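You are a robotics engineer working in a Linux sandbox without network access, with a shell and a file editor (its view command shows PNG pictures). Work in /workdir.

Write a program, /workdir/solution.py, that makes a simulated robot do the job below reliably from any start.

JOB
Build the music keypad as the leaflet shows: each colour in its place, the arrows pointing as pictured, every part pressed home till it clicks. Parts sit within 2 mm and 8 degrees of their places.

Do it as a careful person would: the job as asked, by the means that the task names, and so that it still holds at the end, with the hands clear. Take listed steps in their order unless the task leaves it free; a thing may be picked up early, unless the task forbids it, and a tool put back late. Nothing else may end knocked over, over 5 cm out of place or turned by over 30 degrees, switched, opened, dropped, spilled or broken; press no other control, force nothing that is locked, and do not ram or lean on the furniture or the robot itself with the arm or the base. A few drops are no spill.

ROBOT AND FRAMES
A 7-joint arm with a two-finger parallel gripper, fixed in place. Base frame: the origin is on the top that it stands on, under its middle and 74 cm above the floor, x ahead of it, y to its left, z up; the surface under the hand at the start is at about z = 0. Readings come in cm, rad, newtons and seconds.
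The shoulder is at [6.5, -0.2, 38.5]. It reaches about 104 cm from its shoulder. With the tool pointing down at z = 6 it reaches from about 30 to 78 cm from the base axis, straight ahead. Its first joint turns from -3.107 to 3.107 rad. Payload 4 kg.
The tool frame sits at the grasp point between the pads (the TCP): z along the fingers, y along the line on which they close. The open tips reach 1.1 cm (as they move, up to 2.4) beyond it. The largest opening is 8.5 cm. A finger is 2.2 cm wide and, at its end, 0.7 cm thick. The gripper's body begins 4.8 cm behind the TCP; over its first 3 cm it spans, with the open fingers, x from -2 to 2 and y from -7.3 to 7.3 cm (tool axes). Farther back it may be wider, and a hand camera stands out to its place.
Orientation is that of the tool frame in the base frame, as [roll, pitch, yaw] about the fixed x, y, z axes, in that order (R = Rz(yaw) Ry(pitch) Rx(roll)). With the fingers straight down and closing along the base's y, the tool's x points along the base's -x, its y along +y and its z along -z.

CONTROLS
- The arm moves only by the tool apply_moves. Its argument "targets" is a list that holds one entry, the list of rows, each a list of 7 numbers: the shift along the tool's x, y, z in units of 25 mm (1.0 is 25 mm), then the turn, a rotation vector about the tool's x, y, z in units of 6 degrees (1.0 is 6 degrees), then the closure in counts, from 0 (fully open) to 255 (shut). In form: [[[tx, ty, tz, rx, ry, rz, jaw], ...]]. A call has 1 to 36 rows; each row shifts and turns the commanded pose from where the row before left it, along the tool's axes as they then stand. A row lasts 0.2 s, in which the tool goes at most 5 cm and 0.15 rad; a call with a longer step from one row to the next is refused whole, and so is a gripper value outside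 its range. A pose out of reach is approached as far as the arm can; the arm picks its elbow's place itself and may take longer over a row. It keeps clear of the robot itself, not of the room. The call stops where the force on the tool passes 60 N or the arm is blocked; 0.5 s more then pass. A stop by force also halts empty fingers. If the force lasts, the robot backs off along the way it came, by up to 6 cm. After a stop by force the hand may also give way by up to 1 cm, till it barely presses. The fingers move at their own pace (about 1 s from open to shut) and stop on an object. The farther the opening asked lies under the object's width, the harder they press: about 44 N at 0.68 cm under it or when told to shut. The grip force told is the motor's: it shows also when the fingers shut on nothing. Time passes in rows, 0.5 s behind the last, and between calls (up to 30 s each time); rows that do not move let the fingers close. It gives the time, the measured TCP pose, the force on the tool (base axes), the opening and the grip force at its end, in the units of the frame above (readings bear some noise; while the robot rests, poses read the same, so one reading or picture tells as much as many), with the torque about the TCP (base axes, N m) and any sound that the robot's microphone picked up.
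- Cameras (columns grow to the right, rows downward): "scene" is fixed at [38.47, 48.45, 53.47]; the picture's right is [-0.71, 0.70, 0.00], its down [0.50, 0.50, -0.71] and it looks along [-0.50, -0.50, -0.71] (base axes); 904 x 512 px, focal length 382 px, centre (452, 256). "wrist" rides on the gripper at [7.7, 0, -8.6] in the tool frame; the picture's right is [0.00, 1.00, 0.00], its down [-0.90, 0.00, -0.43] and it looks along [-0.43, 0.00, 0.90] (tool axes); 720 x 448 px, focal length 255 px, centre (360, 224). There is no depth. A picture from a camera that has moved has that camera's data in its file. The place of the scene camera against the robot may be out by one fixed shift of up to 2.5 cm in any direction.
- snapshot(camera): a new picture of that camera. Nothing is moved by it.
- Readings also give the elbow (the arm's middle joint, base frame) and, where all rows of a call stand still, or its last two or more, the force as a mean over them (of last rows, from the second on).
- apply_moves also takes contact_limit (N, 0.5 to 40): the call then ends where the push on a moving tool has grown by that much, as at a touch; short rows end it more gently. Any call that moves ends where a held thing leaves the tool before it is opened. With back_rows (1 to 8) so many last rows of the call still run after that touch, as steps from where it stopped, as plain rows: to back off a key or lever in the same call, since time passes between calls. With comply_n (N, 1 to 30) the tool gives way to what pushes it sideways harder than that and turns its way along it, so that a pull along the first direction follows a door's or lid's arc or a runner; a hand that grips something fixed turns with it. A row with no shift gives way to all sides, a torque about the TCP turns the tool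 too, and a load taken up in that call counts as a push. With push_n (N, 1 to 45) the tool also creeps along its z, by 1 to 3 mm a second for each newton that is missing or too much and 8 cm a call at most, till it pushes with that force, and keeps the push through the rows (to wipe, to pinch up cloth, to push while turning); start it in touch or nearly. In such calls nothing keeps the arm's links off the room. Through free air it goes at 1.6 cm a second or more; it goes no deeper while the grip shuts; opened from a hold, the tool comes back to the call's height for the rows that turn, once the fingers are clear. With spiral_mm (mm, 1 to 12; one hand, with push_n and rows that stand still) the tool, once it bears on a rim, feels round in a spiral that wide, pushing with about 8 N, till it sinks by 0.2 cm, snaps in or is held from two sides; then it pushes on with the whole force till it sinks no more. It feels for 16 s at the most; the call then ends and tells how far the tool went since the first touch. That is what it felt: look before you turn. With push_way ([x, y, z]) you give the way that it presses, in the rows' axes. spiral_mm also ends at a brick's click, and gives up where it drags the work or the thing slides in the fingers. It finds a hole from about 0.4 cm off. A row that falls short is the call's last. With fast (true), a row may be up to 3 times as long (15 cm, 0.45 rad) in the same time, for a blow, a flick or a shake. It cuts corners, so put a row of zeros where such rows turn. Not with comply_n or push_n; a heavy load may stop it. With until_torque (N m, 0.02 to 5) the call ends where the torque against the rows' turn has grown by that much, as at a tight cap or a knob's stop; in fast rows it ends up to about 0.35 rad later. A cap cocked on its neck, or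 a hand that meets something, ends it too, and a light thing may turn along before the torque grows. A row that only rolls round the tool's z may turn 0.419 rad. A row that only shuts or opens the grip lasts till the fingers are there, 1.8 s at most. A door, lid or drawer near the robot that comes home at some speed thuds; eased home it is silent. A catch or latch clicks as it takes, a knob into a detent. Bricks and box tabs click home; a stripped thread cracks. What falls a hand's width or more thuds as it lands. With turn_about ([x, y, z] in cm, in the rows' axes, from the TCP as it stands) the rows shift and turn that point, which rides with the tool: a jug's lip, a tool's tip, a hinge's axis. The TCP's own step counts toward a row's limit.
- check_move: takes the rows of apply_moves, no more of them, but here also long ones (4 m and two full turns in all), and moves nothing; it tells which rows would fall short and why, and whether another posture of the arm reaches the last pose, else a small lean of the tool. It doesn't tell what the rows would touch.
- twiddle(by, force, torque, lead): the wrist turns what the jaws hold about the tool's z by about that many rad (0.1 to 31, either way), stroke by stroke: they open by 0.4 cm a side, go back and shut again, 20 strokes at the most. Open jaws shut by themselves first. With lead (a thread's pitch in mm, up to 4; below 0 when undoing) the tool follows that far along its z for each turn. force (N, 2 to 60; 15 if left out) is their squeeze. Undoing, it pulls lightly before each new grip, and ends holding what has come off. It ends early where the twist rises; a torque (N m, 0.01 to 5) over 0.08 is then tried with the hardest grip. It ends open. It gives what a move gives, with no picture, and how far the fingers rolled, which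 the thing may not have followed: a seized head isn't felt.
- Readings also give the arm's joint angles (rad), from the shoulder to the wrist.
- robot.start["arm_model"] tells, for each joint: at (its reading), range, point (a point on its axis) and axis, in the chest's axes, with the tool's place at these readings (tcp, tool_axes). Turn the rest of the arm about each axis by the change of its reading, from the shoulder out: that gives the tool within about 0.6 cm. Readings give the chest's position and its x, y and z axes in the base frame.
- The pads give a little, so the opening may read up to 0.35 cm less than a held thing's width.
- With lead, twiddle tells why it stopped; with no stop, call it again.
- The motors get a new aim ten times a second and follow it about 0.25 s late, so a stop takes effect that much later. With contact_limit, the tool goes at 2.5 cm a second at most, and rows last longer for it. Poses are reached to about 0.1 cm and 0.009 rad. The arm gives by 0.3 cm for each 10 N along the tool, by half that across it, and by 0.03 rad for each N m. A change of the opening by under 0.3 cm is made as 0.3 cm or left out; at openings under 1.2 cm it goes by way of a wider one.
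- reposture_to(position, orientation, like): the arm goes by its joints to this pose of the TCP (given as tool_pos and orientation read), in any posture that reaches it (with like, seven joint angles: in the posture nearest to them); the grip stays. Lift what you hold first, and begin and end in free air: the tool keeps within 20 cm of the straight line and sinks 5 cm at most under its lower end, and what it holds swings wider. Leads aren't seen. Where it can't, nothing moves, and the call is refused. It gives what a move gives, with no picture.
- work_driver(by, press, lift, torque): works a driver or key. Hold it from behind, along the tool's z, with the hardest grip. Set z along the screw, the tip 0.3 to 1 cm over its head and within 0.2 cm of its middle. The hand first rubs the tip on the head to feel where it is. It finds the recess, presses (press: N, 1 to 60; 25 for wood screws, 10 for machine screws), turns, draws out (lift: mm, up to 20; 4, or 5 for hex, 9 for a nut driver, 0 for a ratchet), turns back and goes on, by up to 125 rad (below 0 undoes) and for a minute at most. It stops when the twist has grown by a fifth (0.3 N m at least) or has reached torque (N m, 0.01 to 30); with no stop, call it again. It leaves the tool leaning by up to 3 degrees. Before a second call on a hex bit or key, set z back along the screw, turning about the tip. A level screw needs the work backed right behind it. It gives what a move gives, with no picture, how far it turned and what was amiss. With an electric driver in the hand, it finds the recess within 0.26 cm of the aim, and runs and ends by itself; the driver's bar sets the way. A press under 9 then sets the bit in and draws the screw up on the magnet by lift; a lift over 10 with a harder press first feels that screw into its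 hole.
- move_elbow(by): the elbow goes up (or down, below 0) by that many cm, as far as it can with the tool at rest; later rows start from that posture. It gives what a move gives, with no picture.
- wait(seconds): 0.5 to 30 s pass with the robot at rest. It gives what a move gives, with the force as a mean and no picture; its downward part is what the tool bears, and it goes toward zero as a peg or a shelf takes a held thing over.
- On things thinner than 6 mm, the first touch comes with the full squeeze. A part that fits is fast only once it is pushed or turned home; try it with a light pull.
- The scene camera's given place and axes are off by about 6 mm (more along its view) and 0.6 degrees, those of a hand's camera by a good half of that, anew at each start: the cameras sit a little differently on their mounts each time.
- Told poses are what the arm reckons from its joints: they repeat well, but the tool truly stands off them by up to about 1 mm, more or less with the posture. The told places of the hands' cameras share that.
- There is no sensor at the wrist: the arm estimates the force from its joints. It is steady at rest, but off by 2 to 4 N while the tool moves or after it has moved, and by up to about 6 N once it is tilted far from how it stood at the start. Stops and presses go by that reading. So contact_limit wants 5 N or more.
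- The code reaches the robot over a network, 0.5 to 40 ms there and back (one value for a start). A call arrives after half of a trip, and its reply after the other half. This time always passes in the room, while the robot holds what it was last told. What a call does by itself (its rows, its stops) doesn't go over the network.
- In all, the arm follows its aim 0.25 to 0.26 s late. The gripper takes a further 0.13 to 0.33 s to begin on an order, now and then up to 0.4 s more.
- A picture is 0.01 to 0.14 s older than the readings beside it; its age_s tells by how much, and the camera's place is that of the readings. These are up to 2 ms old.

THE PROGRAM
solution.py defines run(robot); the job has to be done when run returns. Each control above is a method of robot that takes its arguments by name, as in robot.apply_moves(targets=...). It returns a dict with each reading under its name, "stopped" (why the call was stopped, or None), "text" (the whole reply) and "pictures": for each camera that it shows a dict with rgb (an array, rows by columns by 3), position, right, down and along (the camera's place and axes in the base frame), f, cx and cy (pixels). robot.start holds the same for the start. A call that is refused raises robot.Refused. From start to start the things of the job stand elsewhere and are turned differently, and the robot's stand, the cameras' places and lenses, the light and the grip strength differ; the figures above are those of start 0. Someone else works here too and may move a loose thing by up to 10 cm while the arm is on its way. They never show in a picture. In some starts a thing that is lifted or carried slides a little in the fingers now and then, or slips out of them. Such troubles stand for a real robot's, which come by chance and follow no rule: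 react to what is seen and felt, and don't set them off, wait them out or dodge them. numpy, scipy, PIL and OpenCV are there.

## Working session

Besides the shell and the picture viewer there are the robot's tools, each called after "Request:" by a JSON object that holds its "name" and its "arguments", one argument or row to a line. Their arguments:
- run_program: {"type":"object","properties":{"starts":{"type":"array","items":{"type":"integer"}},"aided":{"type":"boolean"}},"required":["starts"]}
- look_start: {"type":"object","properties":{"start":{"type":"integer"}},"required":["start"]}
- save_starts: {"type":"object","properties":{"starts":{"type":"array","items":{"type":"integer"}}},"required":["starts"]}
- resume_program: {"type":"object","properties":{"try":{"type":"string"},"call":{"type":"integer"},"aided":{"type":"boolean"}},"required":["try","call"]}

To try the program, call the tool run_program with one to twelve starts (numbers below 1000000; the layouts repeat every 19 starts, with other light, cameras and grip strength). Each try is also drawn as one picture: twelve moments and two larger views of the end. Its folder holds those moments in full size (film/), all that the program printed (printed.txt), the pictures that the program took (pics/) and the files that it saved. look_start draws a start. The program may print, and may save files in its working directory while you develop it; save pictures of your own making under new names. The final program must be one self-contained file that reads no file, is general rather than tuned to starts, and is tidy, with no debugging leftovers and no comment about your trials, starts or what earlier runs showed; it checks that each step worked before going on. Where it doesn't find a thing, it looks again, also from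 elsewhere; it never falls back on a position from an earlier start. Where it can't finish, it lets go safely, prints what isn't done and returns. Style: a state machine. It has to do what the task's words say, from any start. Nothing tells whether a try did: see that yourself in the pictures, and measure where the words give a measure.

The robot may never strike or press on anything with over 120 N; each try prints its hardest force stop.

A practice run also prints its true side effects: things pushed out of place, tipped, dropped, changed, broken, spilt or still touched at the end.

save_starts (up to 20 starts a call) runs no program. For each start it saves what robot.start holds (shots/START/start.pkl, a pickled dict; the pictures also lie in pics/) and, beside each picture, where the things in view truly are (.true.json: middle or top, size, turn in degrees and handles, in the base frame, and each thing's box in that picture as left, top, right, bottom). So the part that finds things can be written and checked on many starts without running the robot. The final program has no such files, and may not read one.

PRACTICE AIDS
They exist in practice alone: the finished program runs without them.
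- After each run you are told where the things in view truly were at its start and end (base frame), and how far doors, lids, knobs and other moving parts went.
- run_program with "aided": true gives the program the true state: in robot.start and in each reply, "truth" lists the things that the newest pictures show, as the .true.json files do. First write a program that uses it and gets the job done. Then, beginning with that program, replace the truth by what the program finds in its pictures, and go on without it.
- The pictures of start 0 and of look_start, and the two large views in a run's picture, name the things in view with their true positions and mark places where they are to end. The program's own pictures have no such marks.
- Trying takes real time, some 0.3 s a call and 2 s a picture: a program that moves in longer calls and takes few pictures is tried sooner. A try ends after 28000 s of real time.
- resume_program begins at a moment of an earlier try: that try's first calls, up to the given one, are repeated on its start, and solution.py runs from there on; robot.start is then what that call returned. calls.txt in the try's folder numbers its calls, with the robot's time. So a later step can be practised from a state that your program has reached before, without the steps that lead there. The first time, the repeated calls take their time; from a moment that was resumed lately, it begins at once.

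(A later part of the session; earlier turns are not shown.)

```bash
cd /workdir && ls && wc -l src/*.py && cat mk.sh && cat src/a_frames.py src/b_room.py src/c_view.py
```

```text
__pycache__
cal7.npy
cal7b.npy
col.py
data.py
e1.py
e2.py
e3.py
ed.py
g1.py
g2.py
g3.py
g4.py
geo.py
groups.pkl
icons.pkl
lay.py
lib0.py
lst.py
m1.py
m2.py
mk.sh
mont.py
mounts.pkl
o1.txt
o2.txt
pics
runs
shots
solution.py
src
src_018
src_023
start0
t1.py
t10.py
t11.py
t12.py
t13.py
t14.py
t15.py
t16.py
t2.py
t3.py
t4.py
t5.py
t6.py
t7.py
t8.py
t9.py
v
viz.py
    85 src/a_frames.py
   271 src/b_room.py
   136 src/c_view.py
   126 src/d_find.py
    56 src/dev_collect.py
    17 src/dev_drop.py
    89 src/dev_run.py
     4 src/dev_t.py
   262 src/e_shape.py
   211 src/f_parts.py
   213 src/g_plan.py
   619 src/h_job.py
  2089 total
#!/bin/bash
cd /workdir; cat src/[a-z]_*.py "$@" > solution.py; python3 -m py_compile solution.py && (python3 -m pyflakes solution.py 2>/dev/null | head)
"""Builds the music keypad: four switches, four caps and the knob, in the leaflet's order.

The program is a state machine (class Job).  It surveys the table with the wrist camera,
calibrates that camera on the case, and then finds, grips, fits, presses and checks one part
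after the other.  Lengths are in cm, angles in rad, and poses are 4 x 4 matrices.
"""
import contextlib
import functools
import itertools
from dataclasses import dataclass, replace

import cv2
import numpy as np
from scipy import ndimage
from scipy.optimize import least_squares
from scipy.spatial.transform import Rotation


class Trouble(Exception):
    """A step did not work."""


class NoView(Trouble):
    """The camera cannot be brought to where it sees a point."""


# ------------------------------------------------------------------------------------ frames

UP = np.array([0.0, 0.0, 1.0])
CIRCLE = np.array([(np.cos(angle), np.sin(angle)) for angle in np.arange(20) * np.pi / 10])
SQUARE = np.array([(1.0, -1), (1, 1), (-1, 1), (-1, -1)])


def shift(x=0.0, y=0.0, z=0.0):
    pose = np.eye(4)
    pose[:3, 3] = x, y, z
    return pose


def turn(x=0.0, y=0.0, z=0.0):
    """The turn by a rotation vector."""
    pose = np.eye(4)
    pose[:3, :3] = cv2.Rodrigues(np.array([x, y, z], float))[0]
    return pose


def inverse(pose):
    return np.linalg.inv(pose)


def apply(pose, points):
    return np.asarray(points, float) @ pose[:3, :3].T + pose[:3, 3]


def place(pose):
    return pose[:3, 3]


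def rotvec(pose):
    return Rotation.from_matrix(pose[:3, :3]).as_rotvec()


def heading(pose):
    return np.arctan2(pose[1, 0], pose[0, 0])


def norm(vectors):
    return np.linalg.norm(vectors, axis=-1)


def wrap(angle):
    return (angle + np.pi) % (2 * np.pi) - np.pi


def apart(one, other):
    """The distance and the angle between two poses."""
    return norm(place(one) - place(other)), norm(rotvec(inverse(one) @ other))


def line(start, goal, step):
    """Poses on the straight way from start (left out) to goal, one for each row of a move."""
    way, spin = place(goal) - place(start), rotvec(inverse(start) @ goal)
    count = int(max(1, np.ceil(norm(way) / step), np.ceil(norm(spin) / ROW_TURN)))
    return [shift(*way * t) @ start @ turn(*spin * t) for t in np.arange(1, count + 1) / count]


# ---------------------------------------------------------------------- the arm and the room

DOWN = turn(x=np.pi)
BASE_AXIS = np.array([6.0, 0.0])
SHOULDER = np.array([0.5, 38.5])        # out from the base axis, height
UPPER_ARM, FOREARM, HAND_LENGTH = 42.1, 31.4, 31.0
SPAN = (25.3, 72.9)                     # usable distances from the shoulder to the wrist
MAX_ROLL = 2.6                          # usable roll of the hand against the arm's plane
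MAX_BEND = 1.97                         # usable bend of the wrist
MAX_BEARING = 2.2
ROW_TURN = 0.14
TRAVEL_HEIGHT = 7.5
JAW_WIDTHS = (0.0, 0.44, 1.13, 1.84, 2.53, 3.24, 4.53, 6.51, 8.51)
JAW_COUNTS = (255, 240, 220, 200, 180, 160, 120, 60, 0)
PAD_HALF = 1.1
TOLD_MOUNT = shift(7.646, -0.145, -8.511) @ turn(y=-0.4437) @ turn(z=np.pi / 2)


def tip_reach(width):
    """How far the finger tips stand beyond the TCP."""
    return np.interp(width, (0.0, 2.0, 3.0, 5.0, 8.5), (2.42, 2.42, 2.34, 2.1, 1.07))


@functools.cache
def pad_balls(width):
    """Balls (x, y, z, radius) that fill the finger pads, out to their corners."""
    tip, half = tip_reach(width), width / 2
    balls = [(x, half + 0.35, tip - back, 0.35)
             for back in (0.35, 1.0, 1.8, 2.6, 3.4) for x in (-0.75, 0, 0.75)]
    balls += [(x, half + y, tip, 0) for x in (-PAD_HALF, 0, PAD_HALF) for y in (0, 0.7)]
    return np.vstack([balls, np.multiply(balls, (1, -1, 1, 1))])


@functools.cache
def hand_balls(width):
    """Balls that fill the whole hand: pads, links, body, wrist and camera."""
    tip, half = tip_reach(width), width / 2
    balls = list(pad_balls(width))
    joint, knuckle = (half + 2.55, tip - 5.1), (5.4 + 0.16 * width, -6.5 - 0.26 * width)
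    links = [(half + 0.9, tip - 4.0), *np.linspace(joint, knuckle, 4), (4.0, -8.6)]
    balls += [(x, side * y, z, 0.75) for y, z in links for side in (-1, 1) for x in (-0.9, 0.9)]
    balls += [(0, 0, z, 4.3) for z in (-10.5, -13)]
    balls += [(0, 0, z, 4.8) for z in range(-16, -32, -3)]
    balls += [(x, y, z, 0.9) for x in (7.0, 9.6) for y in (-1, 1) for z in (-8.8, -11.3)]
    balls += [(6.3, y, -15.5, 2.0) for y in (-3, 0, 3)]
    balls += [(-5.0, y, z, 1.3) for y in (-1.1, 1.1) for z in (-9.4, -12)]
    return np.array(balls)


def bearing(point):
    return np.arctan2(point[1] - BASE_AXIS[1], point[0] - BASE_AXIS[0])


def to_polar(pose):
    """A tool pose as: bearing and radius of the wrist, height of the TCP, roll, lean (two)."""
    wrist = place(pose) - HAND_LENGTH * pose[:3, 2]
    local = turn(z=-bearing(wrist)) @ pose
    axis = np.cross((0, 0, -1), local[:3, 2])
    slant = axis / np.sinc(np.arctan2(norm(axis), -local[2, 2]) / np.pi)
    return np.array([bearing(wrist), norm(wrist[:2] - BASE_AXIS), pose[2, 3],
                     heading(turn(*-slant) @ local), *slant[:2]])


def from_polar(polar):
    toward, radius, height, roll, lean_x, lean_y = polar
    pose = turn(z=toward) @ turn(lean_x, lean_y) @ turn(z=roll) @ DOWN
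    wrist = BASE_AXIS + radius * np.array([np.cos(toward), np.sin(toward)])
    return shift(*(wrist + HAND_LENGTH * pose[:2, 2]), height) @ pose


def wrist_span(poses):
    wrist = poses[..., :3, 3] - HAND_LENGTH * poses[..., :3, 2]
    return np.hypot(norm(wrist[..., :2] - BASE_AXIS) - SHOULDER[0], wrist[..., 2] - SHOULDER[1])


def strain(pose):
    """How awkward a tool pose is for the arm; infinite where it is out of reach."""
    span, (toward, radius, _, roll, _, _) = wrist_span(pose), to_polar(pose)
    if not SPAN[0] <= span <= SPAN[1] or abs(roll) > MAX_ROLL or abs(toward) > MAX_BEARING:
        return np.inf
    rise = pose[2, 3] - HAND_LENGTH * pose[2, 2] - SHOULDER[1]
    pitch = np.arctan2(radius - SHOULDER[0], rise) + np.arccos(
        (FOREARM ** 2 + span ** 2 - UPPER_ARM ** 2) / (2 * FOREARM * span))
    bent, aside, along = (turn(y=-pitch) @ turn(z=-toward) @ pose)[:3, 2]      # against the forearm
    twist = abs(roll) + 0.85 * np.arctan2(abs(aside), abs(bent) + 0.15)
    if along < np.cos(MAX_BEND) or twist > MAX_ROLL + 0.2:
        return np.inf
    return 0.1 * abs(roll) + 3 * max(0, twist - 2.1) + 0.3 * max(0, 28 - span, span - 70)


@dataclass
class Block:
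    """An obstacle: a box, grown by a radius."""
    pose: np.ndarray
    half: tuple
    radius: float

    def distance(self, points):
        out = abs((points - place(self.pose)) @ self.pose[:3, :3]) - self.half
        return norm(np.maximum(out, 0)) + np.minimum(out.max(-1), 0) - self.radius


TABLE = Block(shift(z=-50), (300, 300, 50), 0.05)
STAND = [Block(shift(1, 4.5, 8), (11, 16.5, 2), 0.6),       # plate
         Block(shift(z=3), (7, 7, 1), 3.0),                 # pedestal
         Block(shift(-5.5, 17, 70), (0, 0, 60), 4.0),       # pole
         Block(shift(6, 0, 26), (0, 0, 16), 5.5)]           # the arm's column


def clearance(blocks, poses, balls):
    """The least gap between the blocks and the hand's balls, over one or more tool poses."""
    poses = np.reshape(poses, (-1, 4, 4))
    centres = balls[:, :3] @ poses[:, :3, :3].transpose(0, 2, 1) + poses[:, None, :3, 3]
    return min((block.distance(centres) - balls[:, 3]).min() for block in blocks)


def backed_off(pose):
    """The pose drawn back along the fingers to the height at which the hand may travel."""
    return pose @ shift(z=-max(0, TRAVEL_HEIGHT - pose[2, 3]) / max(0.5, -pose[2, 2]))


def sweep(corners, step):
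    """Tool poses on the way through some polar poses."""
    poses = []
    for one, other in zip(corners, corners[1:]):
        way = other - one
        lean = norm(way[4:])
        length = norm([way[0] * (max(one[1], other[1]) + 10), way[1], way[2]]) + HAND_LENGTH * lean
        count = int(np.ceil(max(length / step, (abs(way[0] + way[3]) + lean) / ROW_TURN) - 1e-6))
        poses += [from_polar(one + way * (k + 1) / count) for k in range(count)]
    return poses


def detours(start, goal):
    """Ways from one polar pose to another, the plainest first."""
    def varied(polar, height, radius=None):
        return np.r_[polar[0], radius or polar[1], max(polar[2], height), polar[3:]]

    yield [start, goal]
    for height in (12, 18, 26, 34, 42):
        yield [start, varied(start, height), varied(goal, height), goal]
        for radius in (45, 36, 58) + (29,) * (height < 20):
            first, last = varied(start, height, radius), varied(goal, height, radius)
            yield [start, first, last, goal]
            yield [start, varied(start, height), first, last, varied(goal, height), goal]


class Arm:
    """The robot's controls, with the commanded pose and the last readings."""

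    def __init__(self, robot):
        self.robot = robot
        self.jaw = 0.0
        self.heard = ''
        self.read(robot.start)
        self.reset_aim()

    def read(self, reply):
        self.reply = reply
        self.pose = shift(*reply['tool_pos'])
        self.pose[:3, :3] = Rotation.from_euler('xyz', reply['orientation']).as_matrix()
        self.width = reply['grip_width']
        self.force = np.array(reply['contact_force'])
        self.listen(reply)

    def listen(self, reply):
        self.heard += ' '.join(text for text in reply['text'].splitlines() if 'heard' in text)

    def rows(self, start, poses):
        steps = [inverse(one) @ other for one, other in zip([start, *poses], poses)]
        return [[*(place(step) / 2.5).tolist(), *(rotvec(step) / np.radians(6)).tolist(), self.jaw]
                for step in steps]

    def follow(self, poses, pressing=False, **options):
        """Moves through the poses.  Tells whether the move ran to its end."""
        for first in range(0, len(poses), 36):
            batch = poses[first:first + 36]
            self.read(self.robot.apply_moves(targets=[self.rows(self.aim, batch)], **options))
            if self.reply['stopped'] or 'out of reach' in self.reply['text']:
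                self.reset_aim()
                return False
            moved = apart(self.aim, batch[-1])[0] > 0.2
            self.aim = batch[-1]
            if moved and not pressing:
                self.correct_aim()
        return True

    def reset_aim(self):
        self.aim, self.samples = self.pose, 1

    def correct_aim(self):
        """Averages out the scatter of single moves in what is known of the commanded pose."""
        self.samples = min(self.samples + 1, 5)
        error = inverse(self.aim) @ self.pose
        self.aim = self.aim @ shift(*place(error) / self.samples) @ turn(*rotvec(error) / self.samples)

    def straight(self, goal, step=2.0, **options):
        return self.follow(line(self.aim, goal, step), **options)

    def feel_round(self):
        """Bears down lightly and feels in a small spiral for the way in."""
        self.reset_aim()
        down = (-self.pose[2, :3]).tolist()
        self.follow([self.aim] * 2, pressing=True, push_n=10, spiral_mm=3, push_way=down)
        self.reset_aim()

    def set_jaws(self, width):
        """The opening for the next rows."""
        self.jaw = float(np.interp(width, JAW_WIDTHS, JAW_COUNTS))

    def move_jaws(self, width):
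        self.set_jaws(width)
        self.follow([self.aim] * 3)

    def route(self, goal, blocks, step):
        """Poses on a free way to the goal, or None."""
        balls = hand_balls(max(self.width, np.interp(-self.jaw, np.negative(JAW_COUNTS), JAW_WIDTHS)))
        first, last = backed_off(self.aim), backed_off(goal)
        start, end = to_polar(first), to_polar(last)
        wrist_joint = self.reply['joint angles'][6]
        if abs(start[3]) > 2.4 and abs(wrist_joint) > 1.5:
            start[3] = wrist_joint + wrap(start[3] - wrist_joint)
        least = min(0, clearance(blocks, [first, last], balls) - 0.05)
        ends = wrist_span(np.array([first, last]))
        low, high = min(SPAN[0], *ends) - 0.3, max(SPAN[1], *ends) + 0.2
        for corners in detours(start, end):
            poses = np.array([first, *sweep(corners, 2.0)])
            spans = wrist_span(poses)
            if low < spans.min() and spans.max() < high and clearance(blocks, poses, balls) >= least:
                lift = line(self.aim, first, 2.0) if first[2, 3] > self.aim[2, 3] else []
                sink = line(last, goal, 2.0) if last[2, 3] > goal[2, 3] else []
                return lift + sweep(corners, step) + sink
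        return None

    def travel(self, goal, blocks, step=4.0):
        poses = self.route(goal, blocks, step)
        if poses is None:
            raise Trouble('no free way')
        if not self.follow(poses + [goal]) or apart(self.pose, goal)[0] > 0.5:
            self.reset_aim()
            raise Trouble('the arm did not get there')
        self.raise_elbow()

    def unfold(self, polar):
        """Goes to a high pose by the joints, into the plain posture with the elbow up."""
        goal = from_polar(polar)
        self.read(self.robot.reposture_to(
            position=place(goal).tolist(),
            orientation=Rotation.from_matrix(goal[:3, :3]).as_euler('xyz').tolist(),
            like=[float(polar[0]), 0.2, 0.0, 1.8, 0.0, 1.1, float(polar[3])]))
        self.reset_aim()

    def twisted(self):
        return abs(wrap(self.reply['joint angles'][4])) > 2.0

    def untwist(self, toward, blocks):
        """Turns a flipped wrist back, at a high pose where it is stretched and hardly swings."""
        polar = [toward, 27, 22, np.clip(to_polar(self.aim)[3], -MAX_ROLL, MAX_ROLL), 0, -0.4]
        self.follow(self.route(from_polar(polar), blocks, 4.0) or [])
        if self.pose[2, 3] > 15:
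            self.unfold(polar)

    def raise_elbow(self):
        """Brings an elbow that has swung out back over the arm."""
        polar = to_polar(self.pose)
        elbow = np.array(self.reply['elbow'][:2]) - BASE_AXIS
        aside = abs(elbow @ (-np.sin(polar[0]), np.cos(polar[0])))
        if aside > 12 and abs(polar[3]) < 2.2 and self.pose[2, 3] > TRAVEL_HEIGHT - 0.5:
            self.read(self.robot.move_elbow(by=30))



# ---------------------------------------------------------------------------------- pictures

WOOD = np.array([143.0, 113.0, 77.0])   # the table's colour in white light
# Colours by how they differ from the wood: hue (degrees), its tolerance, the least strength.
HUES = {'red': (15, 23, 0.35), 'pink': (62, 24, 0.24), 'blue': (120, 22, 0.6),
        'teal': (159, 15, 0.4), 'green': (203, 29, 0.3), 'yellow': (-86, 22, 0.3),
        'orange': (-37, 27, 0.24), 'grey': (120, 32, 0.14)}


def chroma(rgb):
    logs = np.log(rgb + 8)
    return logs[..., (0, 2)] - logs[..., 1:2]


def ramp(values, middle, width):
    return np.clip(0.5 + (values - middle) / width, 0, 1).astype(np.float32)


def blur(image, sigma):
    return cv2.GaussianBlur(image, (0, 0), sigma)


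def grown(mask, margin):
    return cv2.dilate(mask, np.ones((2 * margin + 1,) * 2, np.uint8)).astype(np.float32)


class View:
    """A wrist picture with the camera's pose."""

    def __init__(self, picture, width):
        self.rgb = picture['rgb'].astype(np.float32)
        self.focal = picture['f']
        self.centre = np.array([picture['cx'], picture['cy']]) - 0.5
        self.told = shift(*picture['position'])
        axes = np.array([picture['right'], picture['down'], picture['along']]).T
        self.told[:3, :3] = Rotation.from_matrix(axes).as_matrix()
        self.tool = self.told @ inverse(TOLD_MOUNT)
        self.width = width
        self.keypad = np.zeros(self.rgb.shape[:2], np.float32)
        self.set_mount(np.eye(4))

    def set_mount(self, mount):
        """Takes the correction from the camera's told pose to its true one."""
        self.camera = self.told @ mount
        self.eye = place(self.camera)

    def project(self, points):
        local = (np.asarray(points) - self.eye) @ self.camera[:3, :3]
        return local[..., :2] / np.maximum(local[..., 2:], 1e-3) * self.focal + self.centre

    def ground(self, pixel, height):
        """The point at that height which a pixel shows."""
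        ray = self.camera[:3, :3] @ np.r_[pixel - self.centre, self.focal]
        return self.eye + ray * (height - self.eye[2]) / min(ray[2], -1e-3)

    def scale(self, point):
        """Pixels for each cm at that point."""
        return self.focal / max((point - self.eye) @ self.camera[:3, 2], 1e-3)

    def sample(self, image, pixels):
        """The image's values at an array of pixels; zero outside it."""
        grid = np.clip(pixels, -1e4, 1e4).astype(np.float32).reshape(len(pixels), -1, 2)
        values = cv2.remap(image, grid, None, cv2.INTER_LINEAR)
        return values.reshape(pixels.shape[:-1] + image.shape[2:])

    def outline(self, points):
        """The mask of a convex solid."""
        corners = np.clip(self.project(points), -3000, 3000).round().astype(np.int32)
        return cv2.fillConvexPoly(np.zeros(self.rgb.shape[:2], np.uint8), cv2.convexHull(corners), 1)

    def mask_hand(self, margin):
        """Marks where the picture is free of the hand, with a margin in pixels."""
        tip, half = tip_reach(self.width), self.width / 2
        pad = [(PAD_HALF, y, z) for y in (half, half + 0.75) for z in (tip, tip - 3.8)]
        finger = [(1.4, half + 0.8, tip - 2.0), (1.4, half + 3.2, tip - 4.6), (1.4, 7.0, -7.0),
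                  (2.0, half + 0.4, tip - 3.4), (2.0, 1.0, -7.0)]
        hand = np.zeros(self.rgb.shape[:2], np.uint8)
        hand[int(0.87 * len(hand)):] = 1
        for corners, side in itertools.product((pad, finger), (-1, 1)):
            solid = np.vstack([np.multiply(corners, (x, side, 1)) for x in (-1, 1)])
            hand |= self.outline(apply(self.tool, solid))
        self.free = 1 - grown(hand, margin)

    def mask_keypad(self, case, seated):
        """Marks where the picture shows only the case and what is seated; bright grey is not that."""
        plate = self.outline(apply(case, CASE.solids[0].high)) * self.free
        if plate.any():
            parts = sum(grown(self.outline(apply(seat, shape.corners)), 2) for shape, seat in seated)
            bright = self.colour['grey'] * ramp(self.light - np.median(self.light[plate > 0]), 0.3, 0.2)
            body = grown(self.outline(apply(case, CASE.corners)), 2)
            self.keypad = np.minimum(1, body * (1 - bright) + parts)

    def loose(self, colour):
        """Each pixel's likeness to a loose part of that colour."""
        return self.colour[colour] * (1 - self.keypad if colour == 'grey' else 1)

    def sort_colours(self, wood):
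        """Rates each pixel's likeness to each colour, against the table around it."""
        soft = blur(self.rgb, 0.7)
        woody = (norm(chroma(soft) - chroma(wood)) < 0.12) & (soft[..., 1] > 0.4 * wood[1])
        weighted = np.dstack([soft, np.ones_like(self.free)]) * (woody * self.free)[..., None]
        size = self.free.shape[::-1]
        sums = blur(cv2.resize(weighted, None, fx=0.125, fy=0.125, interpolation=cv2.INTER_AREA), 3)
        local = cv2.resize((sums[..., :3] + 0.02 * wood) / (sums[..., 3:] + 0.02), size)
        even = (soft / local * WOOD).astype(np.float32)
        tint = chroma(even) - chroma(WOOD)
        strength, hue = norm(tint), np.degrees(np.arctan2(tint[..., 1], tint[..., 0]))
        self.light = np.log((even + 8) / (WOOD + 8)).mean(-1).astype(np.float32)
        self.colour = {
            name: ramp(strength, least, 0.5 * least) * ramp(-abs((hue - middle + 180) % 360 - 180), -spread, 8)
            for name, (middle, spread, least) in HUES.items()}
        self.colour['dark'] = ramp(-self.light, 0.45, 0.3) * ramp(tint[..., 1] - tint[..., 0], 0.1, 0.15)
        self.colour['grey'] *= ramp(-strength, -0.6, 0.15) * ramp(self.light, -0.55, 0.3)
        self.colour['wood'] = ramp(-strength, -0.14, 0.1)


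def hidden(point, eye, blocks):
    """Whether one of the blocks stands between the eye and the point."""
    sight = np.linspace(point, eye, 60)
    return any((block.distance(sight) + block.radius).min() < 0.3 for block in blocks)


def table_colour(views):
    """The commonest wood-like colour in the views."""
    pixels = np.vstack([blur(view.rgb, 1.5)[view.free > 0][::7] for view in views])
    pixels = pixels[pixels[:, 1] > 0.8 * np.median(pixels[:, 1])]
    tints = chroma(pixels)
    centre = chroma(WOOD)
    for reach in (0.2, 0.15, 0.1, 0.07, 0.05, 0.05):
        near = norm(tints - centre) < reach
        if not near.any():
            raise Trouble('the table is not in sight')
        centre = np.median(tints[near], axis=0)
    return np.median(pixels[near], axis=0)
```

```bash
cd /workdir && cat src/d_find.py src/e_shape.py
```

```text
# ---------------------------------------------------------------------------- finding things

SHEET = shift(y=-9.65) @ turn(x=np.radians(63))     # the printed sheet in the leaflet's frame
SHEET_MARKS = {
    'pink': [(-16.5, 7.3), (-11.3, 12.7)], 'orange': [(-13.5, 6.7), (-15.3, 12.7)],
    'dark': [(-15, 19.5)], 'blue': [(-6.3, 20.6)], 'red': [(-3.7, 20.3)], 'teal': [(13.6, 20.6)],
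    'yellow': [(3.7, 20.8)], 'green': [(6.3, 20.4)],
    'grey': [(s, t) for s in (-20, -10, 0, 10, 20) for t in (1, 15)] + [(10, 6), (-4, 6), (-20, 8), (20, 8)]}
CASE_HALF, CASE_TOP = (6.2, 2.4), 1.7
SOCKETS = -4.1 + 1.905 * np.arange(4)
SHAFT, SHAFT_TOP = 4.4, 2.8
CAP_TOP, KNOB_TOP = 1.05, 1.6


def flat_pose(x, y, yaw):
    return shift(x, y) @ turn(z=yaw)


def level_grid(xs, ys, height):
    return np.dstack([*np.meshgrid(xs, ys, indexing='ij'), np.full((len(xs), len(ys)), height)])


def find_leaflet(views):
    """The leaflet's likeliest pose by the colours on its sheet, behind the votes for it."""
    marks = [(colour, apply(SHEET, (s, t, 0))) for colour, spots in SHEET_MARKS.items() for s, t in spots]
    marks += [('wood', np.array([x, y, 0])) for x in (-20, -10, 0, 10, 20) for y in (-11, -16)]
    axis, pad = np.arange(-115.0, 116), 27
    votes = []
    for colour, point in marks:
        alike = seen = 0
        for view in views:
            pixels = view.project(level_grid(axis, axis, point[2]))
            alike = alike + view.sample(view.colour[colour] * view.free, pixels)
            seen = seen + view.sample(view.free, pixels)
        gain = 0.3 if colour in ('grey', 'wood') else 3.0
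        votes.append(((gain + 1) * alike - seen) / np.maximum(seen, 1))
    best, size = (0, None), len(axis) - 2 * pad
    for yaw in np.radians(np.arange(0, 360, 2)):
        corners = (apply(turn(z=yaw), [point for _, point in marks])[:, :2].round() + pad).astype(int)
        total = sum(vote[i:i + size, j:j + size] for vote, (i, j) in zip(votes, corners))
        i, j = np.unravel_index(total.argmax(), total.shape)
        if total[i, j] > best[0]:
            best = total[i, j], flat_pose(axis[i + pad], axis[j + pad], yaw)
    return best


def leaflet_blocks(leaflet):
    """The leaflet on its prop, and the wall behind it."""
    return [Block(leaflet @ SHEET @ shift(0, 14.85, -3), (21, 14.9, 3), 1.5),
            Block(leaflet @ shift(y=58), (300, 50, 300), 1.0)]


def on_table(leaflet, point):
    """Whether a point lies on the part of the table that is worked on."""
    x, y, _ = apply(inverse(leaflet), point)
    in_reach = norm(point[:2] - BASE_AXIS) < 99 and abs(bearing(point)) < MAX_BEARING
    return -45 < x < 52 and -64 < y < 0 and in_reach


@dataclass
class Spot:
    """A patch of one colour that is about as large as a part."""
    colour: str
    point: np.ndarray
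    score: float
    range: float = 99.0     # from how far it was seen


def find_spots(view, colour):
    """The patches of one colour; one that lies alone counts with all that is not wood around it."""
    def patches(likeness):
        return cv2.connectedComponentsWithStats((likeness * view.free > 0.5).astype(np.uint8))[1:]

    own = view.loose(colour)
    labels, boxes, centres = patches(own)
    foreign = np.maximum((1 - view.colour['wood']) * (1 - view.keypad), own)
    things, thing_boxes, thing_centres = patches(foreign)
    spots, taken = [], set()
    for label in np.argsort(-boxes[1:, 4])[:(boxes[1:, 4] >= 8).sum()] + 1:
        box, centre, share = boxes[label], centres[label], 1.0
        scale = view.scale(view.ground(centre, 0.9))
        thing = things[box[1], box[0] + (labels[box[1], box[0]:] == label).argmax()]
        if thing in taken:
            continue
        if thing_boxes[thing, 4] < 8 * scale ** 2:
            taken.add(thing)
            inside = things == thing
            areas = {name: view.colour[name][inside].sum() / scale ** 2 for name in HUES}
            areas['grey'] *= 1 if colour == 'grey' else 0.2
            mine, others = areas.pop(colour) * (0.2 if colour == 'grey' else 1), max(areas.values())
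            share = min(1, mine / max(0.12, 0.6 * others))
            if share == 1 and others < 1.2:
                box, centre = thing_boxes[thing], thing_centres[thing]
        area, length = box[4] / scale ** 2, box[2:4].max() / scale
        if 0.25 < area < 13 and length < 6:
            around = centre + CIRCLE * (0.5 * length + 0.7) * scale
            alone = view.sample(view.colour['wood'], around).mean()
            score = min(1, area / 1.8) * (0.3 + 0.7 * alone) * (0.5 + 0.5 * share)
            spots.append(Spot(colour, view.ground(centre, 0.9), score))
    return spots


def guess_case(view, allowed):
    """The rough pose of the case, as a slab on bare wood, or None."""
    step = 0.25
    middle = view.ground(np.array([view.centre[0], 0.6 * view.centre[1]]), CASE_TOP)
    reach = min(70, 2 * view.eye[2])
    axis = np.arange(-reach, reach, step)
    pixels = view.project(level_grid(middle[0] + axis, middle[1] + axis, CASE_TOP))
    solid = view.sample((1 - 2 * view.colour['wood']) * view.free, pixels)
    x, y, _ = level_grid(*[np.arange(-34, 35) * step] * 2, 0).transpose(2, 0, 1)
    fits, yaws = [], np.radians(np.arange(0, 180, 6))
    for yaw in yaws:
        along, across = x * np.cos(yaw) + y * np.sin(yaw), y * np.cos(yaw) - x * np.sin(yaw)
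        out = np.maximum(abs(along) - CASE_HALF[0], abs(across) - CASE_HALF[1])
        slab, ring = out < 0, (out > 0.3) & (out < 1.9)
        fits.append(cv2.filter2D(solid, -1, (slab / slab.sum() - ring / ring.sum()).astype(np.float32)) / 2)
    fit, turned = np.max(fits, axis=0), np.argmax(fits, axis=0)
    peaks = np.argwhere((fit > 0.55) & (fit == ndimage.maximum_filter(fit, 21)))
    for i, j in sorted(peaks, key=lambda peak: -fit[tuple(peak)]):
        pose = flat_pose(middle[0] + axis[i], middle[1] + axis[j], yaws[turned[i, j]])
        if allowed(place(pose) + (0, 0, CASE_TOP)):
            return pose
    return None


# ------------------------------------------------------------------- shapes and how they fit

OWN, DARK, PALE = 1, 2, 3               # paints; a pale face takes on the colour of what it faces
BODY, PRINT, FAINT = 0, 1, 2            # groups of edges


def ring(outline, size, height, at=(0, 0)):
    return np.c_[outline * size + at, np.full(len(outline), height)]


def unit(vectors):
    return vectors / np.maximum(norm(vectors), 1e-9)[..., None]


@dataclass
class Solid:
    """A convex solid between two rings."""
    low: np.ndarray
    high: np.ndarray
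    faces: list
    normals: np.ndarray
    offsets: np.ndarray
    paint: int


class Shape:
    """Solids stacked along z, with points along the edges that a camera can see."""

    def __init__(self, spacing):
        self.spacing = spacing
        self.solids, self.marks = [], []
        self.corners = np.zeros((0, 3))
        self.edges = np.zeros((0, 5, 3))    # point, direction, two normals, (crease, outline, group)

    def add_edge(self, start, end, normals, crease, outline, group):
        count = max(1, round(norm(end - start) / self.spacing))
        for t in (np.arange(count) + 1) / (count + 1):
            row = [start + t * (end - start), unit(end - start), *normals, (crease, outline, group)]
            self.edges = np.r_[self.edges, [row]]

    def add_mark(self, corners, group=PRINT):
        """A flat outline on a top face."""
        self.marks.append(corners)
        for start, end in zip(corners, np.roll(corners, -1, 0)):
            self.add_edge(start, end, (UP, UP), 1.0, 1.0, group)

    def add_solid(self, low, high, paint, foot=1.0, top=1.0, crease=0.4, group=BODY):
        """A solid between two rings; foot, top and crease tell how well those edges show."""
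        after = np.roll(np.arange(len(low)), -1)
        sides = unit(np.cross(low[after] - low, high - low))
        for one, other in enumerate(after):
            self.add_edge(low[one], low[other], (sides[one], -UP), crease * foot, foot, group)
            self.add_edge(high[one], high[other], (sides[one], UP), crease * top, top, group)
            if high[0, 2] - low[0, 2] > 0.3:
                self.add_edge(low[other], high[other], sides[[one, other]], 0.0, 1.0, group)
        faces = [*np.stack([low, low[after], high[after], high], axis=1), low, high]
        normals = np.vstack([sides, -UP, UP])
        offsets = (normals * [face[0] for face in faces]).sum(1)
        self.solids.append(Solid(low, high, faces, normals, offsets, paint))
        self.corners = np.vstack([self.corners, low, high])

    def covers(self, points, eye, margin):
        """Which of the points (in the shape's own frame) it hides from the eye."""
        hidden, way = np.zeros(len(points), bool), unit(eye - points)
        for solid in self.solids:
            slope = way @ solid.normals.T
            slope[abs(slope) < 1e-9] = 1e-9
            cut = (solid.offsets + margin - points @ solid.normals.T) / slope
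            enter, leave = np.where(slope < 0, cut, 0).max(1), np.where(slope >= 0, cut, 99).min(1)
            hidden |= leave > np.maximum(enter, 0)
        return hidden

    def visible(self, pose, view, others=()):
        """The edge points that the view shows, with their weights."""
        eye = apply(inverse(pose), view.eye)
        points = self.edges[:, 0]
        facing = (self.edges[:, 2:4] * (eye - points)[:, None]).sum(-1) > 0
        weight = np.choose(facing.sum(1), [0, self.edges[:, 4, 1], self.edges[:, 4, 0]])
        weight = weight * ~self.covers(points, eye, -0.02)
        for shape, there in others:
            into = inverse(there) @ pose
            weight = weight * ~shape.covers(apply(into, points), apply(into, eye), 0.08)
        weight = weight * (view.sample(view.free, view.project(apply(pose, points))) > 0.9)
        return self.edges[weight > 0], weight[weight > 0]

    def draw(self, pose, view, corner, size):
        """For a square cut from the view, the face that each pixel would show, and its paint."""
        image, paints = np.zeros((size, size), np.uint8), [0]
        eye = apply(inverse(pose), view.eye)

        def nearness(solid):
            return -abs(eye[2] - np.clip(eye[2], solid.low[0, 2], solid.high[0, 2]))

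        for solid in sorted(self.solids, key=nearness):
            facing = solid.normals @ eye - solid.offsets
            skyward = unit(2 * facing[:, None] * solid.normals - eye) @ pose[2, :3] > 0.1
            for k in np.flatnonzero(facing > 0):
                pixels = (view.project(apply(pose, solid.faces[k])) - corner) * 16
                cv2.fillConvexPoly(image, pixels.round().astype(np.int32), len(paints), shift=4)
                paints.append(OWN if solid.paint == PALE and skyward[k] else solid.paint)
        return image, np.array(paints)[image]


def case_shape():
    shape = Shape(0.4)
    body = [ring(SQUARE, CASE_HALF, z) for z in (0, CASE_TOP)]
    shaft = [ring(CIRCLE[::2], 0.3, z, (SHAFT, 0)) for z in (CASE_TOP, SHAFT_TOP - 0.1)]
    shape.add_solid(*body, DARK, foot=0.0, crease=0.8)
    shape.add_solid(*shaft, PALE, foot=0.0, group=FAINT)
    for screw in SQUARE * (5.7, 1.9):
        shape.add_mark(ring(CIRCLE[::2], 0.18, CASE_TOP + 0.02, screw))
    for x in SOCKETS:
        shape.add_mark(ring(SQUARE, 0.71, CASE_TOP, (x, 0)), FAINT)
    return shape


def switch_shape():
    shape = Shape(0.22)
    shape.add_solid(ring(CIRCLE[::2], 0.2, 0), ring(CIRCLE[::2], 0.2, 0.3), DARK, 0.0, 0.0)
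    shape.add_solid(ring(SQUARE, 0.62, 0.3), ring(SQUARE, 0.695, 0.45), DARK, 0.3, 0.0)
    shape.add_solid(ring(SQUARE, 0.695, 0.45), ring(SQUARE, 0.695, 0.8), DARK, 0.0, 0.0)
    shape.add_solid(ring(SQUARE, 0.78, 0.8), ring(SQUARE, 0.78, 0.9), OWN)
    shape.add_solid(ring(SQUARE, 0.72, 0.9), ring(SQUARE, 0.56, 1.45), OWN, 0.0)
    shape.add_solid(ring(SQUARE, 0.2, 1.45), ring(SQUARE, 0.2, 1.8), OWN, 0.0, 0.3)
    return shape


def cap_shape(icon, paint=OWN):
    shape = Shape(0.16)
    shape.add_solid(ring(SQUARE, 0.9, 0), ring(SQUARE, 0.7, CAP_TOP), paint, 0.7, 0.7)
    for outline in icon:
        shape.add_mark(ring(outline, 1, CAP_TOP))
    return shape


def knob_shape():
    shape = Shape(0.3)
    shape.add_solid(ring(CIRCLE, 1.1, 0), ring(CIRCLE, 1.1, KNOB_TOP), PALE, 0.5)
    return shape


CASE = case_shape()


def edge_profiles(view, pose, edges, reach):
    """How fast the colour changes across each edge point, up to reach pixels to either side."""
    pixels = view.project(apply(pose, edges[:, 0]))
    along = unit(view.project(apply(pose, edges[:, 0] + 0.01 * edges[:, 1])) - pixels)
    across = along[:, ::-1] * (-1, 1)
    offsets = np.arange(-reach - 2, reach + 2.01, 0.25)
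    lines = pixels[:, None] + offsets[:, None] * across[:, None]
    colours = np.mean([view.sample(view.rgb, lines + k * along[:, None]) for k in (-0.8, 0, 0.8)], axis=0)
    change = norm(ndimage.gaussian_filter1d(np.sqrt(colours + 8) * 20, 2.0, axis=1, order=1)) * 4
    return pixels, across, offsets[7:-7], change[:, 7:-7]


def find_edges(view, pose, edges, reach):
    """Where the picture has an edge near each point: pixels, normals, and how clear it is."""
    pixels, across, offsets, change = edge_profiles(view, pose, edges, reach)
    peaks = (change[:, 1:-1] >= change[:, :-2]) & (change[:, 1:-1] >= change[:, 2:])
    merit = peaks * np.sqrt(change[:, 1:-1]) * np.exp(-0.5 * (offsets[1:-1] / reach) ** 2)
    best, rows = merit.argmax(1) + 1, np.arange(len(edges))
    before, peak, after = (change[rows, best + k] for k in (-1, 0, 1))
    found = merit.max(1) > 0
    offset = offsets[best] + 0.125 * (before - after) / np.minimum(before - 2 * peak + after, -1e-6)
    return pixels + across * (offset * found)[:, None], across, found * ramp(peak, 6, 7)


def nudged(pose, change, pivot):
    """The pose shifted, and turned about a point of its own, along the axes of the room."""
    centre = apply(pose, pivot)
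    return shift(*centre + change[:3]) @ turn(*change[3:]) @ shift(*-centre) @ pose


def match_edges(shape, pose, view, reach, others):
    edges, weight = shape.visible(pose, view, others)
    if len(edges) < 8:
        raise Trouble('too little is in sight')
    pixels, across, clear = find_edges(view, pose, edges, reach)
    return edges, pixels, across, weight, clear


def misses(view, pose, match):
    edges, pixels, across, _, _ = match
    return ((view.project(apply(pose, edges[:, 0])) - pixels) * across).sum(1)


def support(shape, pose, view, others=(), group=BODY):
    """The share of a group of the shape's edges in sight that the picture bears out."""
    match = match_edges(shape, pose, view, 1.5, others)
    edges, _, _, weight, clear = match
    met = clear * np.exp(-0.5 * (misses(view, pose, match) / 0.7) ** 2)
    chosen = edges[:, 4, 2] == group
    return np.average(met, weights=weight * chosen) if chosen.sum() >= 8 else 0.0


def fit(shape, pose, views, slack, reaches, others=(), axes=np.eye(3)):
    """Moves the pose till the shape's edges lie on those of the views.

    Slack tells how far it may be off: along and about the three axes.
    """
    pivot, slack = shape.edges[:, 0].mean(0), np.array(slack)
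    loose = slack > 0

    def moved(values):
        change = np.zeros(6)
        change[loose] = values * slack[loose]
        return nudged(pose, (change.reshape(2, 3) @ axes.T).ravel(), pivot)

    def residuals(values):
        there = moved(values)
        gaps = [misses(view, there, match) * match[3] * match[4] for view, match in zip(views, matches)]
        return np.concatenate([softened(gap, reach) for gap in gaps] + [values])

    values = np.zeros(loose.sum())
    for reach in reaches:
        matches = [match_edges(shape, moved(values), view, reach, others) for view in views]
        values = least_squares(residuals, values, method='lm', xtol=1e-4, ftol=1e-4).x
    return moved(values)


def softened(gaps, reach):
    """Residuals in which outliers count for little."""
    scale = max(0.35, reach / 4)
    return np.sign(gaps) * scale * np.sqrt(np.log1p((gaps / scale) ** 2))


def fit_case(pose, view, others=(), reaches=(5, 3, 2, 1.5), rise=0.1):
    """The case's pose near the given one, and whether its outline and screws are there."""
    level = flat_pose(*place(pose)[:2], heading(pose))
    pose = fit(CASE, level, [view], (3, 3, rise, 0, 0, 0.5), reaches, others)
    outline, screws = (support(CASE, pose, view, others, group) for group in (BODY, PRINT))
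    fit_case.seen = outline, screws
    return pose, outline > 0.58 and screws > 0.38


def calibrate(views, poses):
    """The camera's true place on the hand and the case's pose, from views of it from all round."""
    slack = np.r_[[0.4] * 3, [0.008] * 3, 3, 3, 0.5]
    start = shift(*np.mean([place(pose)[:2] for pose in poses], axis=0)) @ turn(z=heading(poses[0]))

    def solved(values):
        change = values * slack
        mount = shift(*change[:3]) @ turn(*change[3:6])
        for view in views:
            view.set_mount(mount)
        return mount, start @ flat_pose(*change[6:])

    def residuals(values):
        case = solved(values)[1]
        gaps = [misses(view, case, match) * match[3] * match[4] for view, match in zip(views, matches)]
        return np.concatenate([softened(gap, reach) for gap in gaps] + [values])

    values = np.zeros(9)
    for reach in (12, 2, 1.5, 1.5):
        matches = [match_edges(CASE, pose, view, min(reach, 2), ()) for view, pose in zip(views, poses)]
        values = least_squares(residuals, values, method='lm', xtol=1e-4, ftol=1e-4).x
        mount, case = solved(values)
        poses = [fit_case(case, view, reaches=(2, 1.5))[0] for view in views]
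    return mount, case, [apart(case, pose)[0] for pose in poses]
```

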